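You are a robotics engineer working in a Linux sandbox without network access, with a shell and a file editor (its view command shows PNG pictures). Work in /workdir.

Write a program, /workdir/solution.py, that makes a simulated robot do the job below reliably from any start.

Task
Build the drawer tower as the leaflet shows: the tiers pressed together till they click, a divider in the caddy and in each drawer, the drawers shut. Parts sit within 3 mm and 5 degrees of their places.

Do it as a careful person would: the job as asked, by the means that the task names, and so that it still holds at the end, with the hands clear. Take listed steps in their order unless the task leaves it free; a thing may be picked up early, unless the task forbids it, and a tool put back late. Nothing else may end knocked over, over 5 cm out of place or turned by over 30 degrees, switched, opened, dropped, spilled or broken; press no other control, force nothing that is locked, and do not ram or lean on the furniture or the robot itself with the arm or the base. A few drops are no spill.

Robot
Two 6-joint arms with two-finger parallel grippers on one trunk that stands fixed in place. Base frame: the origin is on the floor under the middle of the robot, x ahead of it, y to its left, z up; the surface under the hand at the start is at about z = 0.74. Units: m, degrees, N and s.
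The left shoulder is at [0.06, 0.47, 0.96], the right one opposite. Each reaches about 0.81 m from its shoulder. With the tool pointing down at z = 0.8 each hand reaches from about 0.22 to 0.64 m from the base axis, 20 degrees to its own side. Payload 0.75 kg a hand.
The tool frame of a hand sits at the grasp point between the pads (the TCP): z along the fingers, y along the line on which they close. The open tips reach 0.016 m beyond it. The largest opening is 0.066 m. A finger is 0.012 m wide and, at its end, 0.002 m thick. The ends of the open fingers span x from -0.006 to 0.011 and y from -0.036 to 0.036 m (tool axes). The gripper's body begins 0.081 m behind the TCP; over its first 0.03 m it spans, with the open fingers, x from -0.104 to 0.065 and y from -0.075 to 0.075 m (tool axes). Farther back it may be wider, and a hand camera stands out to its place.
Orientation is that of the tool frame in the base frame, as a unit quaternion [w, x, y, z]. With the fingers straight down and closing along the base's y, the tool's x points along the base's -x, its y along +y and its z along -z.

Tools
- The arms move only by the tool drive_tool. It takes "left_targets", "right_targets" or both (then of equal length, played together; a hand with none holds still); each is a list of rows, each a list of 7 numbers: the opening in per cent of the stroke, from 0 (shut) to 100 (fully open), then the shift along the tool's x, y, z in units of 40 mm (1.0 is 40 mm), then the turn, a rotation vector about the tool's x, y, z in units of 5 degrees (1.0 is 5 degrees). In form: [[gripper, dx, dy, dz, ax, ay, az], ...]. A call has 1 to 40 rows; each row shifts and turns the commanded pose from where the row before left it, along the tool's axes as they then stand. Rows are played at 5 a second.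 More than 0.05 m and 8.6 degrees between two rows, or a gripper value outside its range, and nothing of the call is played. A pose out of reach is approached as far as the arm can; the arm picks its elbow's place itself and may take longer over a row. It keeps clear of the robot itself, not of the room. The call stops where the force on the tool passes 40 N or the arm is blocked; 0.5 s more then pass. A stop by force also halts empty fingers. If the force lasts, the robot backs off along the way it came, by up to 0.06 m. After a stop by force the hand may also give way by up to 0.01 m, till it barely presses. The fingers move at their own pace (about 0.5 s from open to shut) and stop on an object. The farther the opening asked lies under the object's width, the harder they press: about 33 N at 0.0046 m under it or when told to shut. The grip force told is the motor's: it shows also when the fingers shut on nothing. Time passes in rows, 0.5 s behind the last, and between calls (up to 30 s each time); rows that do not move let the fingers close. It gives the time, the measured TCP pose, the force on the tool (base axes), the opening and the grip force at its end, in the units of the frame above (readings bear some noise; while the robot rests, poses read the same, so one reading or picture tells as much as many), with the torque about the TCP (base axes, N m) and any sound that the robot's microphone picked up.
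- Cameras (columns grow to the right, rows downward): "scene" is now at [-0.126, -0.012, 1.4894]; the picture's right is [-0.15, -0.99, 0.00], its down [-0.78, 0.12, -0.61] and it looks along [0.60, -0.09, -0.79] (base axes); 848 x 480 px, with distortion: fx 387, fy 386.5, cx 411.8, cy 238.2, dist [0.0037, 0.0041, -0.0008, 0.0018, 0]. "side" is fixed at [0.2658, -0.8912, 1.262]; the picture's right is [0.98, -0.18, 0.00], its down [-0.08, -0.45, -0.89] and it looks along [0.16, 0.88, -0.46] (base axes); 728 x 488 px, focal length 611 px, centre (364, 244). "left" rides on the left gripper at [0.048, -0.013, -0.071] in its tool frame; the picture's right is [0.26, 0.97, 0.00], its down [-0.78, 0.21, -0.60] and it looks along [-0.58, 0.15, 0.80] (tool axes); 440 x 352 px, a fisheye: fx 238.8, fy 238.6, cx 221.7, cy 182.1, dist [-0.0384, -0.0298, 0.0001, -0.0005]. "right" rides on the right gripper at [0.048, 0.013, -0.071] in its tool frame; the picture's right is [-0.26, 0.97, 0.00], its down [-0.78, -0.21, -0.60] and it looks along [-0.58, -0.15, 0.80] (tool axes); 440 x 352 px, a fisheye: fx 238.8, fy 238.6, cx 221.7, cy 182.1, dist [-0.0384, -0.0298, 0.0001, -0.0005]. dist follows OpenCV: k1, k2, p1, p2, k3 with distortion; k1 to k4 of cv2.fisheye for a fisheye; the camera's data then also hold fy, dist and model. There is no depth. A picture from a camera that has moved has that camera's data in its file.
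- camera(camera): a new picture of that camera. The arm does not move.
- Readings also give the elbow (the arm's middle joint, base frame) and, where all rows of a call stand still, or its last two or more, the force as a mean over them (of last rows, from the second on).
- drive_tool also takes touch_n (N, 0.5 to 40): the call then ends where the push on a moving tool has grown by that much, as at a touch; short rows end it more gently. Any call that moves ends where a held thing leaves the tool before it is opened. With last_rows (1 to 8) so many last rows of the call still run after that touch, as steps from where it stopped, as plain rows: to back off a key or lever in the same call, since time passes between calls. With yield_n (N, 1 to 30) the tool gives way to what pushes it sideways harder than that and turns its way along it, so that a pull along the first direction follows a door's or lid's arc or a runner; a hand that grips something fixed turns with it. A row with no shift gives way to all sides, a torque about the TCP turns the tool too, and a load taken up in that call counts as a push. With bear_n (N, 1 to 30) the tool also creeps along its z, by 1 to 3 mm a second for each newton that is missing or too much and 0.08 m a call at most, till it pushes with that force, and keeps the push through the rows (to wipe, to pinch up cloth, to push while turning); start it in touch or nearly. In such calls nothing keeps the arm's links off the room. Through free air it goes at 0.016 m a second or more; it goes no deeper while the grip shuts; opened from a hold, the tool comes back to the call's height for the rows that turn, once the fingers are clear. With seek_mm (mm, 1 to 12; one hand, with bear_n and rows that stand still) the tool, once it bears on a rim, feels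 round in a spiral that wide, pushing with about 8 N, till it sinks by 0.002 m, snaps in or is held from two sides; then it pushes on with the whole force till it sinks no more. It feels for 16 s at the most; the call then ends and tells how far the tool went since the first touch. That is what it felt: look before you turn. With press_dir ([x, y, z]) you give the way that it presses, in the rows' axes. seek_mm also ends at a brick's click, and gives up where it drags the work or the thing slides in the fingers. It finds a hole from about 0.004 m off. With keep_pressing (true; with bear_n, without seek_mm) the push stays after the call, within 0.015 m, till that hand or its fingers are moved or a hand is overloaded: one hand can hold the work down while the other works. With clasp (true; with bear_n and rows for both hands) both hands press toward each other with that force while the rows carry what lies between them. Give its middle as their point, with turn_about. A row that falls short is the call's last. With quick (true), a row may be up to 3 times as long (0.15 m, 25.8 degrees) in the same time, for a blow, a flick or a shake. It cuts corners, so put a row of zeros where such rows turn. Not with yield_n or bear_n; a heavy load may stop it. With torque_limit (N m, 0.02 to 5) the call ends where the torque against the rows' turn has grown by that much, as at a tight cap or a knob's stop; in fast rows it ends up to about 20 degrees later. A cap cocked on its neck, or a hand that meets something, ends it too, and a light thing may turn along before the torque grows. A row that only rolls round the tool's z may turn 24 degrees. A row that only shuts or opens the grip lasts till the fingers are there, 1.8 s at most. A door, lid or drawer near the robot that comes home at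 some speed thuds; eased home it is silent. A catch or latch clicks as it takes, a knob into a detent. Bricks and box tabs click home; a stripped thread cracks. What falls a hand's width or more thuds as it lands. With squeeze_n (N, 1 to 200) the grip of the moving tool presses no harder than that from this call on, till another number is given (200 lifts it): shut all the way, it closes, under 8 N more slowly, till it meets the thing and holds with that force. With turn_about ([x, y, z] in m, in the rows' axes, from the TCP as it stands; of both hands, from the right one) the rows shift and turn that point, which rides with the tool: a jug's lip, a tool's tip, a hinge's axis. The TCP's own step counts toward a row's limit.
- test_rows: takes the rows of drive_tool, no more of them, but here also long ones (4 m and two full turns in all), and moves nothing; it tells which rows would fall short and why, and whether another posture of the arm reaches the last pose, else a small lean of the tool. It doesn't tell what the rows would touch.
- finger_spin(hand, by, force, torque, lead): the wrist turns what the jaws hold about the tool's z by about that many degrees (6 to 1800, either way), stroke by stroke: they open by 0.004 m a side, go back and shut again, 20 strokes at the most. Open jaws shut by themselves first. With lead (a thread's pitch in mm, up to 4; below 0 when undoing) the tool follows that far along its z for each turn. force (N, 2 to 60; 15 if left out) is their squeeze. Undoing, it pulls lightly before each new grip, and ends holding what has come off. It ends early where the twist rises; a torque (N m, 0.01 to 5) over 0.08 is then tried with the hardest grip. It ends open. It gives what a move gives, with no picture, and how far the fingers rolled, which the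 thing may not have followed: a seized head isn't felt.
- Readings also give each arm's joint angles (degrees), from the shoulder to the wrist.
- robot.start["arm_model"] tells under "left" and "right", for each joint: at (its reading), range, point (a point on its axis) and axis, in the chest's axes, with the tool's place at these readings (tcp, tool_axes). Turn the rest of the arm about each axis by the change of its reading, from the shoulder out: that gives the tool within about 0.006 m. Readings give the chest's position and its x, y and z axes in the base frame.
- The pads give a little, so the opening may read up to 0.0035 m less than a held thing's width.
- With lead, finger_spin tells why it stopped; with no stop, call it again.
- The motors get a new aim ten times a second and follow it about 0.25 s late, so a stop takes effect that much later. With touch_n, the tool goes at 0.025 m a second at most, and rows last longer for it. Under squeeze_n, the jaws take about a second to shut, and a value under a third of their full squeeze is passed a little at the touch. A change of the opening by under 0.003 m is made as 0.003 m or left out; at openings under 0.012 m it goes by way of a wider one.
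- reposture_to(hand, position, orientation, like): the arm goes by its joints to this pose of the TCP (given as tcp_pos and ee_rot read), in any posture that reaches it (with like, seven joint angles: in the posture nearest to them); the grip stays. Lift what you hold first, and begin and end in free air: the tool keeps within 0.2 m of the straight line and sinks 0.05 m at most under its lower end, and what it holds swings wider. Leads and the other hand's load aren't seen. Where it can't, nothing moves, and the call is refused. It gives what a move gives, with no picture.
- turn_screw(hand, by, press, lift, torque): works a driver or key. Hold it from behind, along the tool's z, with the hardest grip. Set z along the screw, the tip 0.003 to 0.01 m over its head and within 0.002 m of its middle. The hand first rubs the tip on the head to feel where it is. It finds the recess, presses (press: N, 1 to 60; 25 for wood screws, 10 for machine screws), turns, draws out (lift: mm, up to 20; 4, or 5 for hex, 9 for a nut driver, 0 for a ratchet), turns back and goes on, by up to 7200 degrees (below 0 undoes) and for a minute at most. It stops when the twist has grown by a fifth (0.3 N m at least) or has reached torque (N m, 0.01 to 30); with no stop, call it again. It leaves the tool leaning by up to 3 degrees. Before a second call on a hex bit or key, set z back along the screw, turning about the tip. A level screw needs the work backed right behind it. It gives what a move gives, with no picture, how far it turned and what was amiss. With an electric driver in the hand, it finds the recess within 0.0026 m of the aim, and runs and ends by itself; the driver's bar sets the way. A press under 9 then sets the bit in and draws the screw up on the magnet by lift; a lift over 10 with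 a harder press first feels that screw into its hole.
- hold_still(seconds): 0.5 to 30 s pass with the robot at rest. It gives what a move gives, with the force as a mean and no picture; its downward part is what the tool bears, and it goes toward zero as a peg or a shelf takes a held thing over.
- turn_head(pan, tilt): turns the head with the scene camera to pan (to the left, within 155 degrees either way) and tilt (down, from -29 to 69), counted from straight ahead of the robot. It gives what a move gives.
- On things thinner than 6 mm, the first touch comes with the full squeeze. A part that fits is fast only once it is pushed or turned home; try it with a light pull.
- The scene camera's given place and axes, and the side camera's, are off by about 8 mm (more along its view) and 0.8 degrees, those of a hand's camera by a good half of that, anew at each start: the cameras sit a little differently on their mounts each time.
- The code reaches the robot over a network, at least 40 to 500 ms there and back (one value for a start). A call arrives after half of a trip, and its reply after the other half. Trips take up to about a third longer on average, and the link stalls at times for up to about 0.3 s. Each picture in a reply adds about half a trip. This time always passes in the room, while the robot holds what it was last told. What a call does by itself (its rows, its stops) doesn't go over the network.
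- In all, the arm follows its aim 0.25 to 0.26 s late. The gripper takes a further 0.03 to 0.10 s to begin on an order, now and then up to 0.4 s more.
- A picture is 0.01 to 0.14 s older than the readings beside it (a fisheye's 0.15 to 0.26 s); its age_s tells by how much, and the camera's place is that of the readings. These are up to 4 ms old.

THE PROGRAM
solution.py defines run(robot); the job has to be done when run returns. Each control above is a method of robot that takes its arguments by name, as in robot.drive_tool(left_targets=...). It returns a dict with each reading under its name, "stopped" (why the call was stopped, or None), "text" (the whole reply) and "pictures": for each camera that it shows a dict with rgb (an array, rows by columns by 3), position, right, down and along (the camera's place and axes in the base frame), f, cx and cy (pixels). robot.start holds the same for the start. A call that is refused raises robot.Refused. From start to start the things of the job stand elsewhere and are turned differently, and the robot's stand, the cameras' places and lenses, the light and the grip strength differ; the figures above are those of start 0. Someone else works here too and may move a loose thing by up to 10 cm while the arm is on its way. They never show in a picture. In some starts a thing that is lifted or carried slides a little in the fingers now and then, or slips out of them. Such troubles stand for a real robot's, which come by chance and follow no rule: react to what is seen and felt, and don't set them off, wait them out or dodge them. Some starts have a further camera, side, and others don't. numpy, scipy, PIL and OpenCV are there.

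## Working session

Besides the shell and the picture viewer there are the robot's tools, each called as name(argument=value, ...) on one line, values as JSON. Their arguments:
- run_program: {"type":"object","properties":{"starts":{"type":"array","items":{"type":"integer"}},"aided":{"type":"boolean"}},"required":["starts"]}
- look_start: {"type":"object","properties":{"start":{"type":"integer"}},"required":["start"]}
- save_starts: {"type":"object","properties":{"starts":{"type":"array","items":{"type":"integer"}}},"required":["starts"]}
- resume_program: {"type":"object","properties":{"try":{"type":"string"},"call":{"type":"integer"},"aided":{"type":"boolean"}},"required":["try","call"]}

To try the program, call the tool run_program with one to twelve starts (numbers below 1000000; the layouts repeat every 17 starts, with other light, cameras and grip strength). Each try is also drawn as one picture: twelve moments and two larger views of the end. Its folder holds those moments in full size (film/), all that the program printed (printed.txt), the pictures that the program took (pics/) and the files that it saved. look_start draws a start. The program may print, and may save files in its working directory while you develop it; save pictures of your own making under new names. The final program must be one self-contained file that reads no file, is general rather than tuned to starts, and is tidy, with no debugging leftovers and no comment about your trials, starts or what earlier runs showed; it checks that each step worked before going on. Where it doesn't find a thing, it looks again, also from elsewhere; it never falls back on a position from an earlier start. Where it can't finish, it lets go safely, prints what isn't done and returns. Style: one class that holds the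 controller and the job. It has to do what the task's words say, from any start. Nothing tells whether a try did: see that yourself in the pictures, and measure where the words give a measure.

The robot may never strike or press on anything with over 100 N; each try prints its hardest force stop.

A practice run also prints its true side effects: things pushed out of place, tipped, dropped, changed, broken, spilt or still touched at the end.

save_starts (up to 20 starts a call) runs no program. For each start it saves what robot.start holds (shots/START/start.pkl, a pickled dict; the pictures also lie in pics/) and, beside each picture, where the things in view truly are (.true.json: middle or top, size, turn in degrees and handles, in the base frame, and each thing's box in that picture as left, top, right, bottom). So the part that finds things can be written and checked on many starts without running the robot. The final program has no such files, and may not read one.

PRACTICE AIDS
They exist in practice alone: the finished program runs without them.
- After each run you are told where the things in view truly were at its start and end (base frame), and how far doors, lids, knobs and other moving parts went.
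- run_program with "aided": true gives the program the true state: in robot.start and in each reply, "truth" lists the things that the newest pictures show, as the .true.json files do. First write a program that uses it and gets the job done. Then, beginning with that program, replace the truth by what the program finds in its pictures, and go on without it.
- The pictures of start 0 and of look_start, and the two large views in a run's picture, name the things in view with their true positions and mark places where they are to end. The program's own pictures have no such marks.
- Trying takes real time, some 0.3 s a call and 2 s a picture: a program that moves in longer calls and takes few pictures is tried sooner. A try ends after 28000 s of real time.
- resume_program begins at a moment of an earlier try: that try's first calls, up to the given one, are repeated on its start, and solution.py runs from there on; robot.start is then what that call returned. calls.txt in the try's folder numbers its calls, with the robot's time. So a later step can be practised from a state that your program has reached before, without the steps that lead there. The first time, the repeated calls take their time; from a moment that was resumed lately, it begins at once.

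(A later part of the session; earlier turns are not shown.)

```bash
cd /workdir; wc -l dev/src/*.py dev/*.py; ls
```

```text
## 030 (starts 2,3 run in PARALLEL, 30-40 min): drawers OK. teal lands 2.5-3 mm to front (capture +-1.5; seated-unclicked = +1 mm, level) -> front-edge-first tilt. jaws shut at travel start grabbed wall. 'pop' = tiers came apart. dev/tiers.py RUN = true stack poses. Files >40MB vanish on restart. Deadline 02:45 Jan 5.
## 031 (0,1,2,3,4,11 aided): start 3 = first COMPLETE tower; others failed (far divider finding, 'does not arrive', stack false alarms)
   247 dev/src/1_geometry.py
   291 dev/src/2_vision.py
   370 dev/src/3_belief.py
   245 dev/src/4_motion.py
   248 dev/src/5_handling.py
   311 dev/src/6_job.py
    95 dev/base.py
    94 dev/debug.py
     8 dev/dry.py
    28 dev/e1.py
    15 dev/e2.py
    35 dev/e3.py
    18 dev/e4.py
    19 dev/e5.py
    28 dev/f1.py
    43 dev/f2.py
    27 dev/f3.py
    20 dev/fake.py
    18 dev/g1.py
    47 dev/g2.py
    21 dev/g3.py
    22 dev/j1.py
    22 dev/j2.py
    22 dev/models.py
    14 dev/mont.py
     8 dev/moves.py
    40 dev/ov.py
    39 dev/plan.py
    37 dev/shape.py
    18 dev/slack.py
     8 dev/sub.py
    13 dev/tagmont.py
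    21 dev/tiers.py
   222 dev/vis.py
  2714 total
dev
pics
runs
shots
solution.py
start0
tmp
```

```bash
cd /workdir; cat dev/src/1_geometry.py dev/src/2_vision.py
```

```text
"""Builds the drawer tower of the leaflet with two soft arms.

The head camera finds the parts and the hand cameras measure them by fitting their edges. A Kalman filter
joins these fits into one picture of the parts, the joints' offsets and the cameras' mounts. One arm brings a
part to its place while the other watches, and every step is looked at before the next one begins.

Poses are 4 x 4 matrices in metres, and small steps are (shift, rotation vector) in the axes of the thing moved.
"""
import itertools
import time
from types import SimpleNamespace as Record

import cv2
import numpy as np
from scipy.ndimage import grey_dilation
from scipy.optimize import least_squares
from scipy.spatial.distance import cdist
from scipy.spatial.transform import Rotation
from scipy.special import erf

MM, DEG = 0.001, np.pi / 180
HANDS = ('left', 'right')
OTHER = {'left': 'right', 'right': 'left'}


# ---------------------------------------------------------------- poses

def pose(R=np.eye(3), p=(0, 0, 0)):
    T = np.eye(4)
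    T[:3, :3], T[:3, 3] = R, p
    return T


def shift(x=0, y=0, z=0):
    return pose(p=(x, y, z))


def turn(axis, angle):
    """A turn about the x, y or z axis, in radians."""
    i, j = {'x': (1, 2), 'y': (2, 0), 'z': (0, 1)}[axis]
    T = np.eye(4)
    T[i, i] = T[j, j] = np.cos(angle)
    T[j, i], T[i, j] = np.sin(angle), -np.sin(angle)
    return T


def inv(T):
    return pose(T[:3, :3].T, -T[:3, :3].T @ T[:3, 3])


def apply(T, points):
    return np.asarray(points) @ T[:3, :3].T + T[:3, 3]


def unit(v):
    return v / (np.linalg.norm(v, axis=-1, keepdims=True) + 1e-12)


def nudge(T, step):
    return T @ pose(cv2.Rodrigues(np.array(step[3:], float))[0], step[:3])


def gap(A, B):
    """The step that nudges A onto B."""
    D = inv(A) @ B
    return np.r_[D[:3, 3], Rotation.from_matrix(D[:3, :3]).as_rotvec()]


def adjoint(T):
    """Carries a small step from the axes of T to those in which T is given."""
    R, (x, y, z) = T[:3, :3], T[:3, 3]
    return np.block([[R, np.array([[0, -z, y], [z, 0, -x], [-y, x, 0]]) @ R], [np.zeros((3, 3)), R]])


def spread(mm, degrees):
    """Six amounts for a step, from one or three numbers each for the shift and the turn."""
    return np.r_[np.ones(3) * mm * MM, np.ones(3) * degrees * DEG]


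def heading(T):
    return np.arctan2(T[1, 0], T[0, 0])


def lattice(low, high, pitch):
    """Points about a pitch apart that fill a rectangle in the plane z = 0."""
    return np.array(list(itertools.product(*(np.linspace(a, b, int((b - a) / pitch) + 2) for a, b in zip(low, high)), [0])))


# ---------------------------------------------------------------- the robot

SHOULDER = {'left': np.array([0.06, 0.47, 0.96]), 'right': np.array([0.06, -0.47, 0.96])}
JOINT_SIGNS = {'left': np.array([-1, 1, 1, -1, 1, -1]), 'right': np.ones(6)}
LINKS = (('z', shift()), ('y', shift(0.06, 0, 0.3) @ turn('y', -np.pi / 2)), ('y', shift(0.3)),
         ('x', shift()), ('y', shift()), ('x', shift(0.1997) @ turn('y', np.pi / 2)))
LOWEST, HIGHEST = np.array([[-120, -80, 36, -150, 14, -170], [120, 66, 160, 150, 118, 170]]) * DEG
SAG = np.array([0, -0.33, 0.15, 0, -0.12, 0]) * DEG           # a joint's aim less its angle, without friction
SLACK = np.array([0.08, 0.72, 0.28, 0.21, 0.19, 0.18]) * DEG  # how far friction keeps a joint behind its aim
STIFFNESS = np.array([45, 280, 240, 10, 40, 10])              # N m for each radian between aim and angle
OFFSET = np.array([1, 1, 1, 2.2, 2.2, 2.2]) * DEG             # lasting error of a joint's reading
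WANDER = np.array([0.2, 0.3, 0.3, 0.35, 0.35, 0.35]) * DEG    # the part of that error that changes with posture
STROKE = 66 * MM
TIP = np.array([4.5, 0, 15]) * MM
DOWN = turn('y', np.pi)


def chain(hand, q):
    """The tool's pose at the joint angles q, and each joint's place and axis."""
    T, places, axes = pose(p=SHOULDER[hand]), [], []
    for angle, (axis, link) in zip(q, LINKS):
        places.append(T[:3, 3])
        axes.append(T[:3, 'xyz'.index(axis)])
        T = T @ turn(axis, angle) @ link
    return T, np.array(places), np.array(axes)


def joints(hand, T):
    """The joint angles that put the tool at T; beyond its reach the arm comes out stretched."""
    upper, bend = np.hypot(0.3, 0.06), np.arctan2(0.06, 0.3)
    w = (T @ inv(LINKS[5][1]))[:3, 3] - SHOULDER[hand]
    elbow = np.arccos(np.clip((w @ w - upper**2 - 0.3**2) / (2 * upper * 0.3), -1, 1))
    waist = np.arctan2(w[1], w[0])
    lift = np.arctan2(np.hypot(*w[:2]), w[2]) - np.arctan2(0.3 * np.sin(elbow), upper + 0.3 * np.cos(elbow)) - bend
    M = inv(turn('z', waist) @ turn('y', lift + elbow + bend - np.pi / 2)) @ T @ turn('y', -np.pi / 2)
    return np.array([waist, lift, elbow + bend, np.arctan2(M[1, 0], -M[2, 0]),
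                     np.arccos(np.clip(M[0, 0], -1, 1)), np.arctan2(M[0, 1], M[0, 2])])


def leeway(q):
    """How far the posture is from the nearest limit of a joint."""
    return np.minimum(q - LOWEST, HIGHEST - q).min()


def finger_edge(back, front, outer):
    """A point on an edge of the finger on the +y side, so many mm back from its tip, with the jaws shut."""
    x = 9.2 + 0.223 * back if front else -0.185 * back
    return np.array([x, outer * min(2.5 + 0.375 * back, 32), 15 - back]) * MM


FINGER = np.array([finger_edge(back, *edge) for back in (*range(0, 48, 6), *range(48, 97, 12))
                   for edge in itertools.product((0, 1), repeat=2)])
PALM = np.array([(x, y, z, 5) for x in (-25, 0, 25) for y in range(-72, 73, 24) for z in (-84, -110)]
                + [(x, y, -100, 20) for x in (-86, -60, -35) for y in (-15, 15)]
                + [(48, y, z, 18) for y in (-13, 13) for z in (-82, -100)]
                + [(x, 0, z, 40) for x in (-75, -35, 0) for z in (-130, -165)] + [(0, 0, -200, 45)]) * MM


def hand_spheres(opening):
    """Spheres (centre and radius) that stand for a hand, in its tool's axes."""
    finger = np.c_[FINGER + [0, opening / 2, 0], np.zeros(len(FINGER))]
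    return np.vstack([finger, finger * [1, -1, 1, 1], PALM])


def arm_spheres(places):
    shoulder, elbow, wrist = places[1:4]
    return np.c_[np.vstack([np.linspace(shoulder, elbow, 6), np.linspace(elbow, wrist, 7)]), np.full(13, 0.05)]


# ---------------------------------------------------------------- the parts

FACES = np.array([[0, 1, 3, 2], [4, 6, 7, 5], [0, 4, 5, 1], [2, 3, 7, 6], [0, 2, 6, 4], [1, 5, 7, 3]])
EDGES = [(*sorted(set(FACES[f]) & set(FACES[g])), f, g) for f in range(6) for g in range(f) if f // 2 != g // 2]


def block(x0, x1, y0, y1, z0, z1, z1_back=None):
    """The corners of a block given in mm; its top may slope up to the back."""
    corners = np.array(list(itertools.product(sorted((x0, x1)), (y0, y1), (z0, z1))), float)
    if z1_back is not None:
        corners[[3, 7], 2] = z1_back
    return corners * MM


def make_shape(blocks, plain=(), step=3 * MM):
    """A union of blocks with points along its edges; plain blocks hide what is behind them but give no edges."""
    corners = np.array([*blocks, *plain])
    quads = corners[:, FACES]
    normal = unit(np.cross(quads[:, :, 2] - quads[:, :, 0], quads[:, :, 3] - quads[:, :, 1]))
    offset = (normal * quads[:, :, 0]).sum(-1)
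    rows = []
    for k, (a, b, f, g) in itertools.product(range(len(blocks)), EDGES):
        length = np.linalg.norm(corners[k, b] - corners[k, a])
        n = int(length / step + 0.3) if length > 1.5 * step else 0
        rows += [(k, a, b, f, g, (i + 0.5) / n) for i in range(n)]
    rows = np.array(rows)
    k, a, b, f, g = rows[:, :5].astype(int).T
    along = corners[k, b] - corners[k, a]
    points, nf, ng = corners[k, a] + along * rows[:, 5:], normal[k, f], normal[k, g]
    past_f, past_g, across = ((np.einsum('kfi,ni->nkf', normal, points + 0.2 * MM * d) < offset + 1e-7).all(2).any(1)
                              for d in (nf - ng, ng - nf, nf + ng))
    concave = across & (past_f != past_g)
    keep = concave | ~(past_f | past_g | across)
    sides = np.stack([np.where(past_f[:, None], -nf, nf), np.where(past_g[:, None], -ng, ng)], 1)
    return Record(normal=normal, offset=offset, low=corners.min(1), high=corners.max(1), step=step,
                  points=points[keep], along=unit(along)[keep], sides=sides[keep], concave=concave[keep],
                  edge=(k * 64 + a * 8 + b)[keep], plate=len(corners) == 1)


def hides(shape, eye, points):
    """Tells for each point whether the shape stands between it and the eye."""
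    rate = ((points - eye) @ shape.normal.reshape(-1, 3).T).reshape(len(points), *shape.offset.shape)
    t = (shape.offset - shape.normal @ eye - 0.05 * MM) / np.where(abs(rate) < 1e-12, 1e-12, rate)
    enter, leave = np.where(rate <= -1e-12, t, 0).max(2), np.where(rate > -1e-12, t, 1).min(2)
    return (enter < np.minimum(leave, 1)).any(1)


def ribs(inside, y, top):
    return [block(s * inside, s * (inside - 4.5), y + a, y + a + 2.4, 2.5, top) for s in (-1, 1) for a in (-4.55, 2.15)]


def make_kind(blocks, extras, colour, walls):
    """A kind of part. Walls are (x, y, height of the rim in mm, heading of the wall in degrees) of good grips."""
    fine, coarse = make_shape(blocks, extras), make_shape([*blocks, *extras], step=7 * MM)
    return Record(fine=fine, coarse=coarse, low=fine.low.min(0), high=fine.high.max(0), colour=colour, walls=walls)


# Each part has its origin in the middle of its seat, with -y to its front and z up.
TIER, PLUG, FLOOR, HALF_DEPTH, HALF_HOLDER = 46 * MM, 5 * MM, 2.5 * MM, 58 * MM, 25.5 * MM
SEAT = [block(-46, 46, -58, 58, 0, 2.5), block(-42.8, 42.8, -54.8, 54.8, -5, 0)]
CASING = SEAT + [block(-46, -43.5, -58, 58, 2.5, 46), block(43.5, 46, -58, 58, 2.5, 46),
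                 block(-43.5, 43.5, 55.5, 58, 2.5, 46), block(-43.5, 43.5, -58, -55, 40, 46)]
CADDY = SEAT + [block(-46, -43.5, -58, 58, 2.5, 36, 62), block(43.5, 46, -58, 58, 2.5, 36, 62),
                block(-43.5, 43.5, 55.5, 58, 2.5, 61.4, 62), block(-43.5, 43.5, -58, -55.5, 2.5, 36, 36.6)]
DRAWER = [block(-42, 42, -58, 53, 0, 2.5), block(-42, -40, -58, 53, 2.5, 34), block(40, 42, -58, 53, 2.5, 34),
          block(-40, 40, 51, 53, 2.5, 34), block(-45, 45, -60.4, -58, 0, 40)]
KNOB = [block(-5.5, 5.5, -76.5, -68, 14.5, 25.5), block(-3, 3, -68, -60.4, 17, 23)]
CASING_WALLS = [(0, 56.75, 46, 0)] + [(x, y, 46, 90) for x in (-44.75, 44.75) for y in (0, -20, 20)]

# Colours are ranges of (log brightness, log red/green, log blue/green) against the grey of the board.
WHITE = ((0.18, 9), (-0.05, 0.09), (-0.09, 0.05))
KINDS = {
    'white casing': make_kind(CASING, [], WHITE, CASING_WALLS),
    'pink casing': make_kind(CASING, [], ((-0.5, 9), (0.28, 9), (-0.08, 0.2)), CASING_WALLS),
    'teal casing': make_kind(CASING, [], ((-9, 9), (-9, -0.18), (-0.2, 0.2)), CASING_WALLS),
    'caddy': make_kind(CADDY, ribs(43.5, 8, 42.5), WHITE,
                       [(0, 56.75, 62, 0), (0, -56.75, 36, 0)]
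                       + [(x, y, 49 + 0.224 * y, 90) for x in (-44.75, 44.75) for y in (-18, 32)]),
    'drawer': make_kind(DRAWER, ribs(40, 1, 30.5) + KNOB, ((0.08, 9), (0.03, 0.17), (-0.26, -0.09)),
                        [(x, -59.2, 40, 0) for x in (-21, 21)] + [(0, 52, 34, 0)]
                        + [(x, y, 34, 90) for x in (-41, 41) for y in (-22, 24)]),
    'shut drawer': make_kind(DRAWER[-1:], DRAWER[:-1] + ribs(40, 1, 30.5) + KNOB, None, []),
    'purple divider': make_kind([block(-38.5, 38.5, -1.5, 1.5, 0, 29)], [], ((-9, 0), (0.08, 9), (0.17, 9)),
                                [(x, 0, 29, 0) for x in (0, -10, 10)]),
    'yellow divider': make_kind([block(-42.5, 42.5, -1.5, 1.5, 0, 46)], [], ((-9, 9), (0, 0.3), (-9, -0.58)),
                                [(x, 0, 46, 0) for x in (0, -10, 10)]),
    'holder': make_kind([block(-25.5, 25.5, -9.5, 9.5, 2, 12)], [block(-44, 44, -3, 3, 0, 1.9)], None, []),
}
BOARD = np.array([0.37, 0.165])
BOARD_TOP, BOARD_THICKNESS = 0.753, 13 * MM


# ---------------------------------------------------------------- vision

TAPS = np.arange(-10, 10.1, 0.5)
BLUR = 1.1
HUE = np.float32([[0.06, 0], [0.06, -2], [0.06, 2]])  # mostly blue against green, in which the dividers stand out
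RANDOM = np.random.default_rng(0)


def prepare(data):
    """A picture with its lens, and a mask of where the robot's own black parts fill it."""
    rgb = np.asarray(data['rgb'], np.float32)
    smooth = cv2.GaussianBlur(rgb, (0, 0), 1.0)
    bright = smooth.max(2)
    level = np.percentile(bright, 70)
    dark = (bright < 0.42 * level) & (bright - smooth.min(2) < 0.12 * level)
    blind = cv2.dilate(cv2.morphologyEx(dark.astype(np.uint8), cv2.MORPH_OPEN, np.ones((7, 7))), np.ones((7, 7)))
    blind[:4] = blind[-4:] = blind[:, :4] = blind[:, -4:] = 1
    axes = Rotation.from_matrix(np.array([data['right'], data['down'], data['along']]).T).as_matrix()
    return Record(rgb=rgb, smooth=smooth, level=level, blind=blind, read=pose(axes, data['position']),
                  focal=np.array([data['f'], data.get('fy', data['f'])]), centre=np.array([data['cx'], data['cy']]),
                  dist=np.asarray(data.get('dist', np.zeros(5)), float), fisheye=data.get('model') == 'fisheye')


def project(pic, points):
    """The pixels of points given in the camera's axes."""
    x, y, z = np.moveaxis(points, -1, 0)
    k = pic.dist
    if pic.fisheye:
        r = np.hypot(x, y) + 1e-12
        t = np.minimum(np.arctan2(r, z), 1.3)
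        scale = t * (1 + t**2 * (k[0] + t**2 * (k[1] + t**2 * (k[2] + t**2 * k[3])))) / r
        u, v = x * scale, y * scale
    else:
        x, y = x / np.maximum(z, 1e-3), y / np.maximum(z, 1e-3)
        r2 = np.minimum(x * x + y * y, 3)
        scale = 1 + r2 * (k[0] + r2 * (k[1] + r2 * k[4]))
        u = x * scale + 2 * k[2] * x * y + k[3] * (r2 + 2 * x * x)
        v = y * scale + k[2] * (r2 + 2 * y * y) + 2 * k[3] * x * y
    return np.stack([u, v], -1) * pic.focal + pic.centre


def sample(image, uv):
    return cv2.remap(image, uv.astype(np.float32), None, cv2.INTER_LINEAR, borderMode=cv2.BORDER_REPLICATE)


def in_sight(pic, uv):
    x, y = np.moveaxis(np.rint(uv).astype(int), -1, 0)
    return pic.blind[y.clip(0, len(pic.blind) - 1), x.clip(0, pic.blind.shape[1] - 1)] == 0


def visible_edges(pic, bodies, k):
    """The edge points of body k that the camera can see, of a plate only the outline.

    Bodies are (shape, pose in the camera's axes).
    """
    shape, T = bodies[k]
    facing = np.einsum('nsi,ni->ns', shape.sides, unit(inv(T)[:3, 3] - shape.points))
    points = apply(T, shape.points)
    shown = np.where(shape.concave, facing.min(1) > 0.05, facing.max(1) > 0.02) & (points[:, 2] > 0.01)
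    keep = np.flatnonzero(shown & (facing.min(1) <= 0.02) if shape.plate else shown)
    for other, place in bodies:
        back = inv(place)
        keep = keep[~hides(other, back[:3, 3], apply(back, points[keep]))]
    points = points[keep]
    uv = project(pic, points)
    slope = np.stack([project(pic, points + d) - uv for d in np.eye(3) * 1e-5], -1) / 1e-5
    tangent = np.einsum('nij,nj->ni', slope, shape.along[keep] @ T[:3, :3].T) * shape.step
    return points, uv, slope, tangent, shape.concave[keep], shape.edge[keep] + 10000 * k, np.full(len(keep), k)


def trace(pic, bodies, count, reach):
    """Searches across the edges of the first count bodies, up to reach pixels to either side.

    Each edge point is matched together with its nearest parallel neighbours, so that a thin rim counts as one
    feature. The other bodies only hide edges. Gives None if next to nothing is in sight.
    """
    points, uv, slope, tangent, concave, edge, body = map(
        np.concatenate, zip(*(visible_edges(pic, bodies, k) for k in range(len(bodies)))))
    length, tangent = np.linalg.norm(tangent, axis=1), unit(tangent)
    normal = tangent @ [[0, 1], [-1, 0]]
    own = np.flatnonzero((body < count) & in_sight(pic, uv))
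    if len(own) < 8:
        return None
    cos, sin = tangent[own] @ tangent.T, normal[own] @ tangent.T
    sideways, across = (axis[own] @ uv.T - (axis[own] * uv[own]).sum(1)[:, None] for axis in (tangent, normal))
    across -= sideways * sin / np.where(abs(cos) > 0.9, cos, 1)
    near = (abs(cos) > 0.9) & (abs(sideways) < 0.6 * length) & (abs(across) < 6) & (edge[own, None] != edge)
    crowded = (near & (body >= count) & (abs(across) < 3.5)).any(1)
    near &= body < count
    steps = np.c_[np.where(near & (across < -0.3), across, -99).max(1), np.zeros(len(own)),
                  np.where(near & (across > 0.3), across, 99).min(1)]
    there = abs(steps) < 50
    uv, normal, length = uv[own], normal[own], np.minimum(length[own], 8)
    weight = length / 6 / there.sum(1) * np.where(concave[own], 0.4, 1) * np.where(crowded, 0.25, 1)

    low, high = (steps * there).min(1)[:, None], (steps * there).max(1)[:, None]
    window = np.clip(np.minimum(TAPS - low, high - TAPS) / 2 + 2.5, 0, 1)
    basis = erf((TAPS[:, None] - steps[:, None]) / (BLUR * 2**0.5)) / 2 * there[:, None]
    for trend in (np.ones_like(window), TAPS - (low + high) / 2):
        share = np.einsum('nki,nk->ni', basis, trend * window) / (trend**2 * window).sum(1)[:, None]
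        basis -= trend[..., None] * share[:, None]
    weighted = (basis * window[..., None]).transpose(0, 2, 1)
    filters = np.linalg.solve(np.linalg.cholesky(weighted @ basis + 0.03 * np.eye(3)), weighted).astype(np.float32)

    line = uv[:, None] + np.arange(-reach - 10, reach + 10.1, 0.5)[:, None] * normal[:, None]
    aside = (tangent[own] * length[:, None] / 3)[:, None]
    profile = sum(sample(pic.rgb, line + k * aside) for k in (-1, 0, 1)) / 3
    profile = profile @ HUE if bodies[0][0].plate else profile
    slid = np.lib.stride_tricks.sliding_window_view(profile, len(TAPS), axis=1)
    energy = ((slid @ filters.transpose(0, 2, 1)[:, None])**2).sum((2, 3)) * in_sight(pic, line[:, 20:-20])
    around = cv2.dilate(energy, np.ones((1, 17)))
    score = energy / (around + (0.15 * pic.level)**2) * np.sqrt(energy / (around + 1e-6))
    a, b, c = energy[:, :-2], energy[:, 1:-1], energy[:, 2:]
    heights = score[:, 1:-1] * ((b > a) & (b >= c) & (a > 0) & (c > 0))
    best = np.argsort(-heights, axis=1)[:, :4]
    a, b, c, heights = (np.take_along_axis(v, best, 1) for v in (a, b, c, heights))
    peaks = (best + 1) / 2 - reach + 0.25 * np.clip((a - c) / np.minimum(a - 2 * b + c, -1e-9), -1, 1)

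    root = bodies[0][1]
    pull = np.einsum('ni,nij->nj', normal, slope[own]) @ root[:3, :3]
    return Record(uv=uv, normal=normal, edge=edge[own], weight=weight, score=score, peaks=peaks, heights=heights,
                  reach=reach, jacobian=np.c_[pull, np.cross(apply(inv(root), points[own]), pull)])


def match(found, steps, width):
    """For trial steps of the traced body: where each edge point is drawn to, and how strongly."""
    pull = found.heights * np.exp(-0.5 * ((found.peaks - (steps @ found.jacobian.T)[..., None]) / width)**2)
    total = pull.sum(-1) + 1e-12
    return (pull * found.peaks).sum(-1) / total, found.weight * total / (total + 0.3)


def search(found, mean, covariance, widths, crowd):
    """The step that lays the traced edges best on the picture's, with its worth under the prior."""
    J, prior = found.jacobian, np.linalg.inv(covariance)
    metric = (J.T * found.weight) @ J / found.weight.sum()

    def ranked(steps, score):
        k = np.rint((steps @ J.T + found.reach) * 2).astype(int) + 1
        value = np.pad(score, ((0, 0), (1, 1)))[np.arange(len(J)), k.clip(0, score.shape[1] + 1)] @ found.weight
        worth = value - 0.5 * (((steps - mean) @ prior) * (steps - mean)).sum(1)
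        order = np.argsort(-worth)[:crowd // 15]
        return steps[order], worth[order[0]], value[order[0]]

    def drawn(steps, width):
        target, weight = match(found, steps, width)
        stiffness = (J.T * weight[:, None]) @ J / width**2 + prior
        return np.linalg.solve(stiffness, ((weight * target) @ J / width**2 + prior @ mean)[..., None])[..., 0]

    def scattered(size, width):
        return RANDOM.normal(size=(size, 6)) @ np.linalg.cholesky(np.linalg.inv(6 * metric / width**2 + prior)).T

    steps = np.r_[np.zeros((1, 6)), scattered(2 * crowd, found.reach * 0.8)]
    for width in widths:
        bell = -0.5 * (np.arange(-5 * width, 5 * width + 1)[None] / 2 / width)**2
        score = np.exp(grey_dilation(np.log(found.score + 1e-6), structure=bell))
        steps = ranked(steps, score)[0]
        steps = ranked(np.r_[steps, np.repeat(steps, 15, 0) + scattered(15 * len(steps), width)], score)[0]
        steps = np.r_[steps, drawn(drawn(steps, width), width)]
    for width in (1.2, 1, 0.8, 0.7):
        steps = drawn(steps, width)
    steps, worth, value = ranked(steps, found.score)
    return steps[0], worth / (found.weight.sum() + 2), value / (found.weight.sum() + 2)


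def locate(pic, group, others, guesses, covariance):
    """Fits a rigid group of parts, each (kind, pose in the first one's axes), from one or more guessed poses.

    Gives the best pose in the camera's axes, its score from 0 to 1, and what the edges alone tell about it.
    """
    def traced(T, reach, fine):
        close = fine and np.linalg.norm(T[:3, 3]) < 0.3
        bodies = [(kind.fine if close else kind.coarse, place)
                  for kind, place in [(kind, T @ local) for kind, local in group] + others]
        return trace(pic, bodies, len(group), reach)

    def improved(fits, reach, widths, crowd, keep):
        better = []
        for fit in fits:
            found = traced(fit.T, reach, crowd > 300)
            if found:
                step, worth, score = search(found, gap(fit.T, fit.guess), covariance, widths, crowd)
                better.append(Record(T=nudge(fit.T, step), guess=fit.guess, worth=worth, score=score))
        return sorted(better, key=lambda fit: -fit.worth)[:keep]

    first = traced(guesses[0], 2, False)
    doubt = np.sqrt(((first.jacobian @ covariance) * first.jacobian).sum(1).mean()) if first else 10
    fits = [Record(T=T, guess=T) for T in guesses]
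    if doubt > 9:
        draws = RANDOM.multivariate_normal(np.zeros(6), covariance, int(min(doubt**2 / 16, 40)))
        fits += [Record(T=nudge(T, step), guess=T) for T in guesses for step in draws]
    if doubt > 2.5 or len(fits) > 1:
        fits = improved(fits, int(np.clip(3 * doubt, 8, 22)), (4, 2, 1), 150, 4)
    fits = improved(fits, 10, (3, 2, 1), 600, 1)
    found = fits and traced(fits[0].T, 3, True)
    if not found:
        return None
    fit = fits[0]
    step, _, score = search(found, gap(fit.T, fit.guess), covariance, (), 15)
    target, weight = match(found, step, 0.9)
    _, edge = np.unique(found.edge, return_inverse=True)
    model_error = 0.25 * MM * np.linalg.norm(found.jacobian[:, :3], axis=1)
    weight = weight / (0.5**2 + (0.35**2 + model_error**2) * np.bincount(edge, weight)[edge] / 2)
    J = found.jacobian.T * weight
    return Record(T=nudge(fit.T, step), score=score, size=found.weight.sum(), found=found, step=step,
                  information=J @ found.jacobian, evidence=J @ (target - found.jacobian @ step))


def locate_fingertips(pic, mount, opening):
    """How far the fingertips lie, in the tool's axes, from where the camera's given mount puts them."""
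    runs = (((30, 0, 0), (0, 0, 0), 10), ((0, 0, 0), (0, 1, 0), 6), ((0, 1, 1), (30, 1, 1), 12))
    points, along = [], []
    for side, (a, b, n) in itertools.product((-1, 1), runs):
        a, b = ((finger_edge(*end) + [0, opening / 2, 0]) * [1, side, 1] for end in (a, b))
        points += [a + (b - a) * (i + 0.5) / n for i in range(n)]
        along += [(b - a) * side] * n
    points, view = np.array(points), inv(mount)
    outward = unit(project(pic, apply(view, points + 0.01 * np.array(along))) - project(pic, apply(view, points)))
    outward = outward @ [[0, -1], [1, 0]]
    light = np.clip(pic.smooth.max(2) / pic.level, 0.2, 0.75)
    best = np.zeros(3)
    for scatter, width in ((6, 5), (2, 3), (1, 2), (0.4, 1.5), (0.15, 1.5)):
        trials = best + RANDOM.normal(size=(2000, 3)) * scatter * MM
        uv = project(pic, apply(view, points + trials[:, None]))
        contrast = (sample(light, uv + width * outward) - sample(light, uv - width * outward)).mean(1)
        best = trials[contrast.argmax()]
    return best, contrast.max()


CELL = 3 * MM
GROUND = np.stack(np.meshgrid(np.arange(0.12, 0.85, CELL), np.arange(-0.66, 0.66, CELL), indexing='ij'), -1)


def over(board, margin):
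    """Tells which cells of the ground lie over the board, that far inside its border."""
    return (abs((GROUND - board[:2, 3]) @ board[:2, :2]) < BOARD - margin).all(-1)


def colour_map(pic, camera, height, board):
    """The picture laid on a level plane, as colours against the grey of the board; NaN where it shows nothing."""
    points = apply(inv(camera), np.dstack([GROUND, np.full(GROUND.shape[:2], height)]))
    uv = project(pic, points)
    shown = (unit(points)[..., 2] > 0.5) & ((uv > 0) & (uv < pic.blind.shape[::-1])).all(-1)
    seen = np.log(sample(pic.smooth, uv) + 6)
    seen -= np.median(seen[shown & in_sight(pic, uv) & over(board, np.array([0.12, 0.06]))], 0)
    seen[~shown] = np.nan
    return np.dstack([seen.mean(2), seen[..., 0] - seen[..., 1], seen[..., 2] - seen[..., 1]])


def coloured(colours, ranges):
    low, high = np.array(ranges).T
    return ((colours > low) & (colours < high)).all(-1).astype(np.float32)


def blobs(mask, radius, count):
    """The places where a mask has patches of about that radius, the clearest first."""
    inner, outer = (cv2.GaussianBlur(mask, (0, 0), k * radius / CELL) for k in (0.55, 1.2))
    reach = np.minimum(*(np.linalg.norm(GROUND - SHOULDER[hand][:2], axis=-1) for hand in HANDS))
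    strength, places = (inner - outer) * (reach < 0.8), []
    while len(places) < count and strength.max() > 0.06:
        places.append(GROUND[np.unravel_index(strength.argmax(), strength.shape)])
        strength[np.linalg.norm(GROUND - places[-1], axis=-1) < 1.6 * radius] = 0
    return places


def find_board(pic, camera):
    """The board's pose: the rectangle of its size that has grey inside its border and wood outside."""
    colours = colour_map(pic, camera, BOARD_TOP, shift(0.43) @ turn('z', -np.pi / 2))
    grey = coloured(colours, ((-0.4, 0.2), (-0.08, 0.08), (-0.08, 0.08)))
    wood = coloured(colours, ((-0.6, 0.6), (0.14, 0.4), (-0.55, -0.2)))
    offsets = np.stack(np.meshgrid(*[np.arange(-136, 137) * CELL] * 2, indexing='ij'), -1)
    best = (-np.inf, None)
    for angle in np.arange(-120, -59, 1.5) * DEG:
        outside = (abs(offsets @ turn('z', angle)[:2, :2]) - BOARD).max(-1)
        kernel = ((outside < 0) & (outside > -0.03)) * 1.0 - ((outside > 0) & (outside < 0.015))
        fit = cv2.filter2D(grey - wood, -1, kernel, borderType=cv2.BORDER_CONSTANT)
        if fit.max() > best[0]:
            best = fit.max(), shift(*GROUND[np.unravel_index(fit.argmax(), fit.shape)], BOARD_TOP) @ turn('z', angle)
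    return best[1]


def strips(mask):
    """The middles and headings of a mask's long patches, the largest first."""
    count, labels = cv2.connectedComponents(mask.astype(np.uint8))
    found = []
    for patch in sorted((GROUND[labels == k] for k in range(1, count)), key=len, reverse=True):
        if len(patch) > 25:
            along = np.linalg.eigh(np.cov(patch.T))[1][:, 1]
            found.append((patch.mean(0), np.arctan2(along[1], along[0])))
    return found
```

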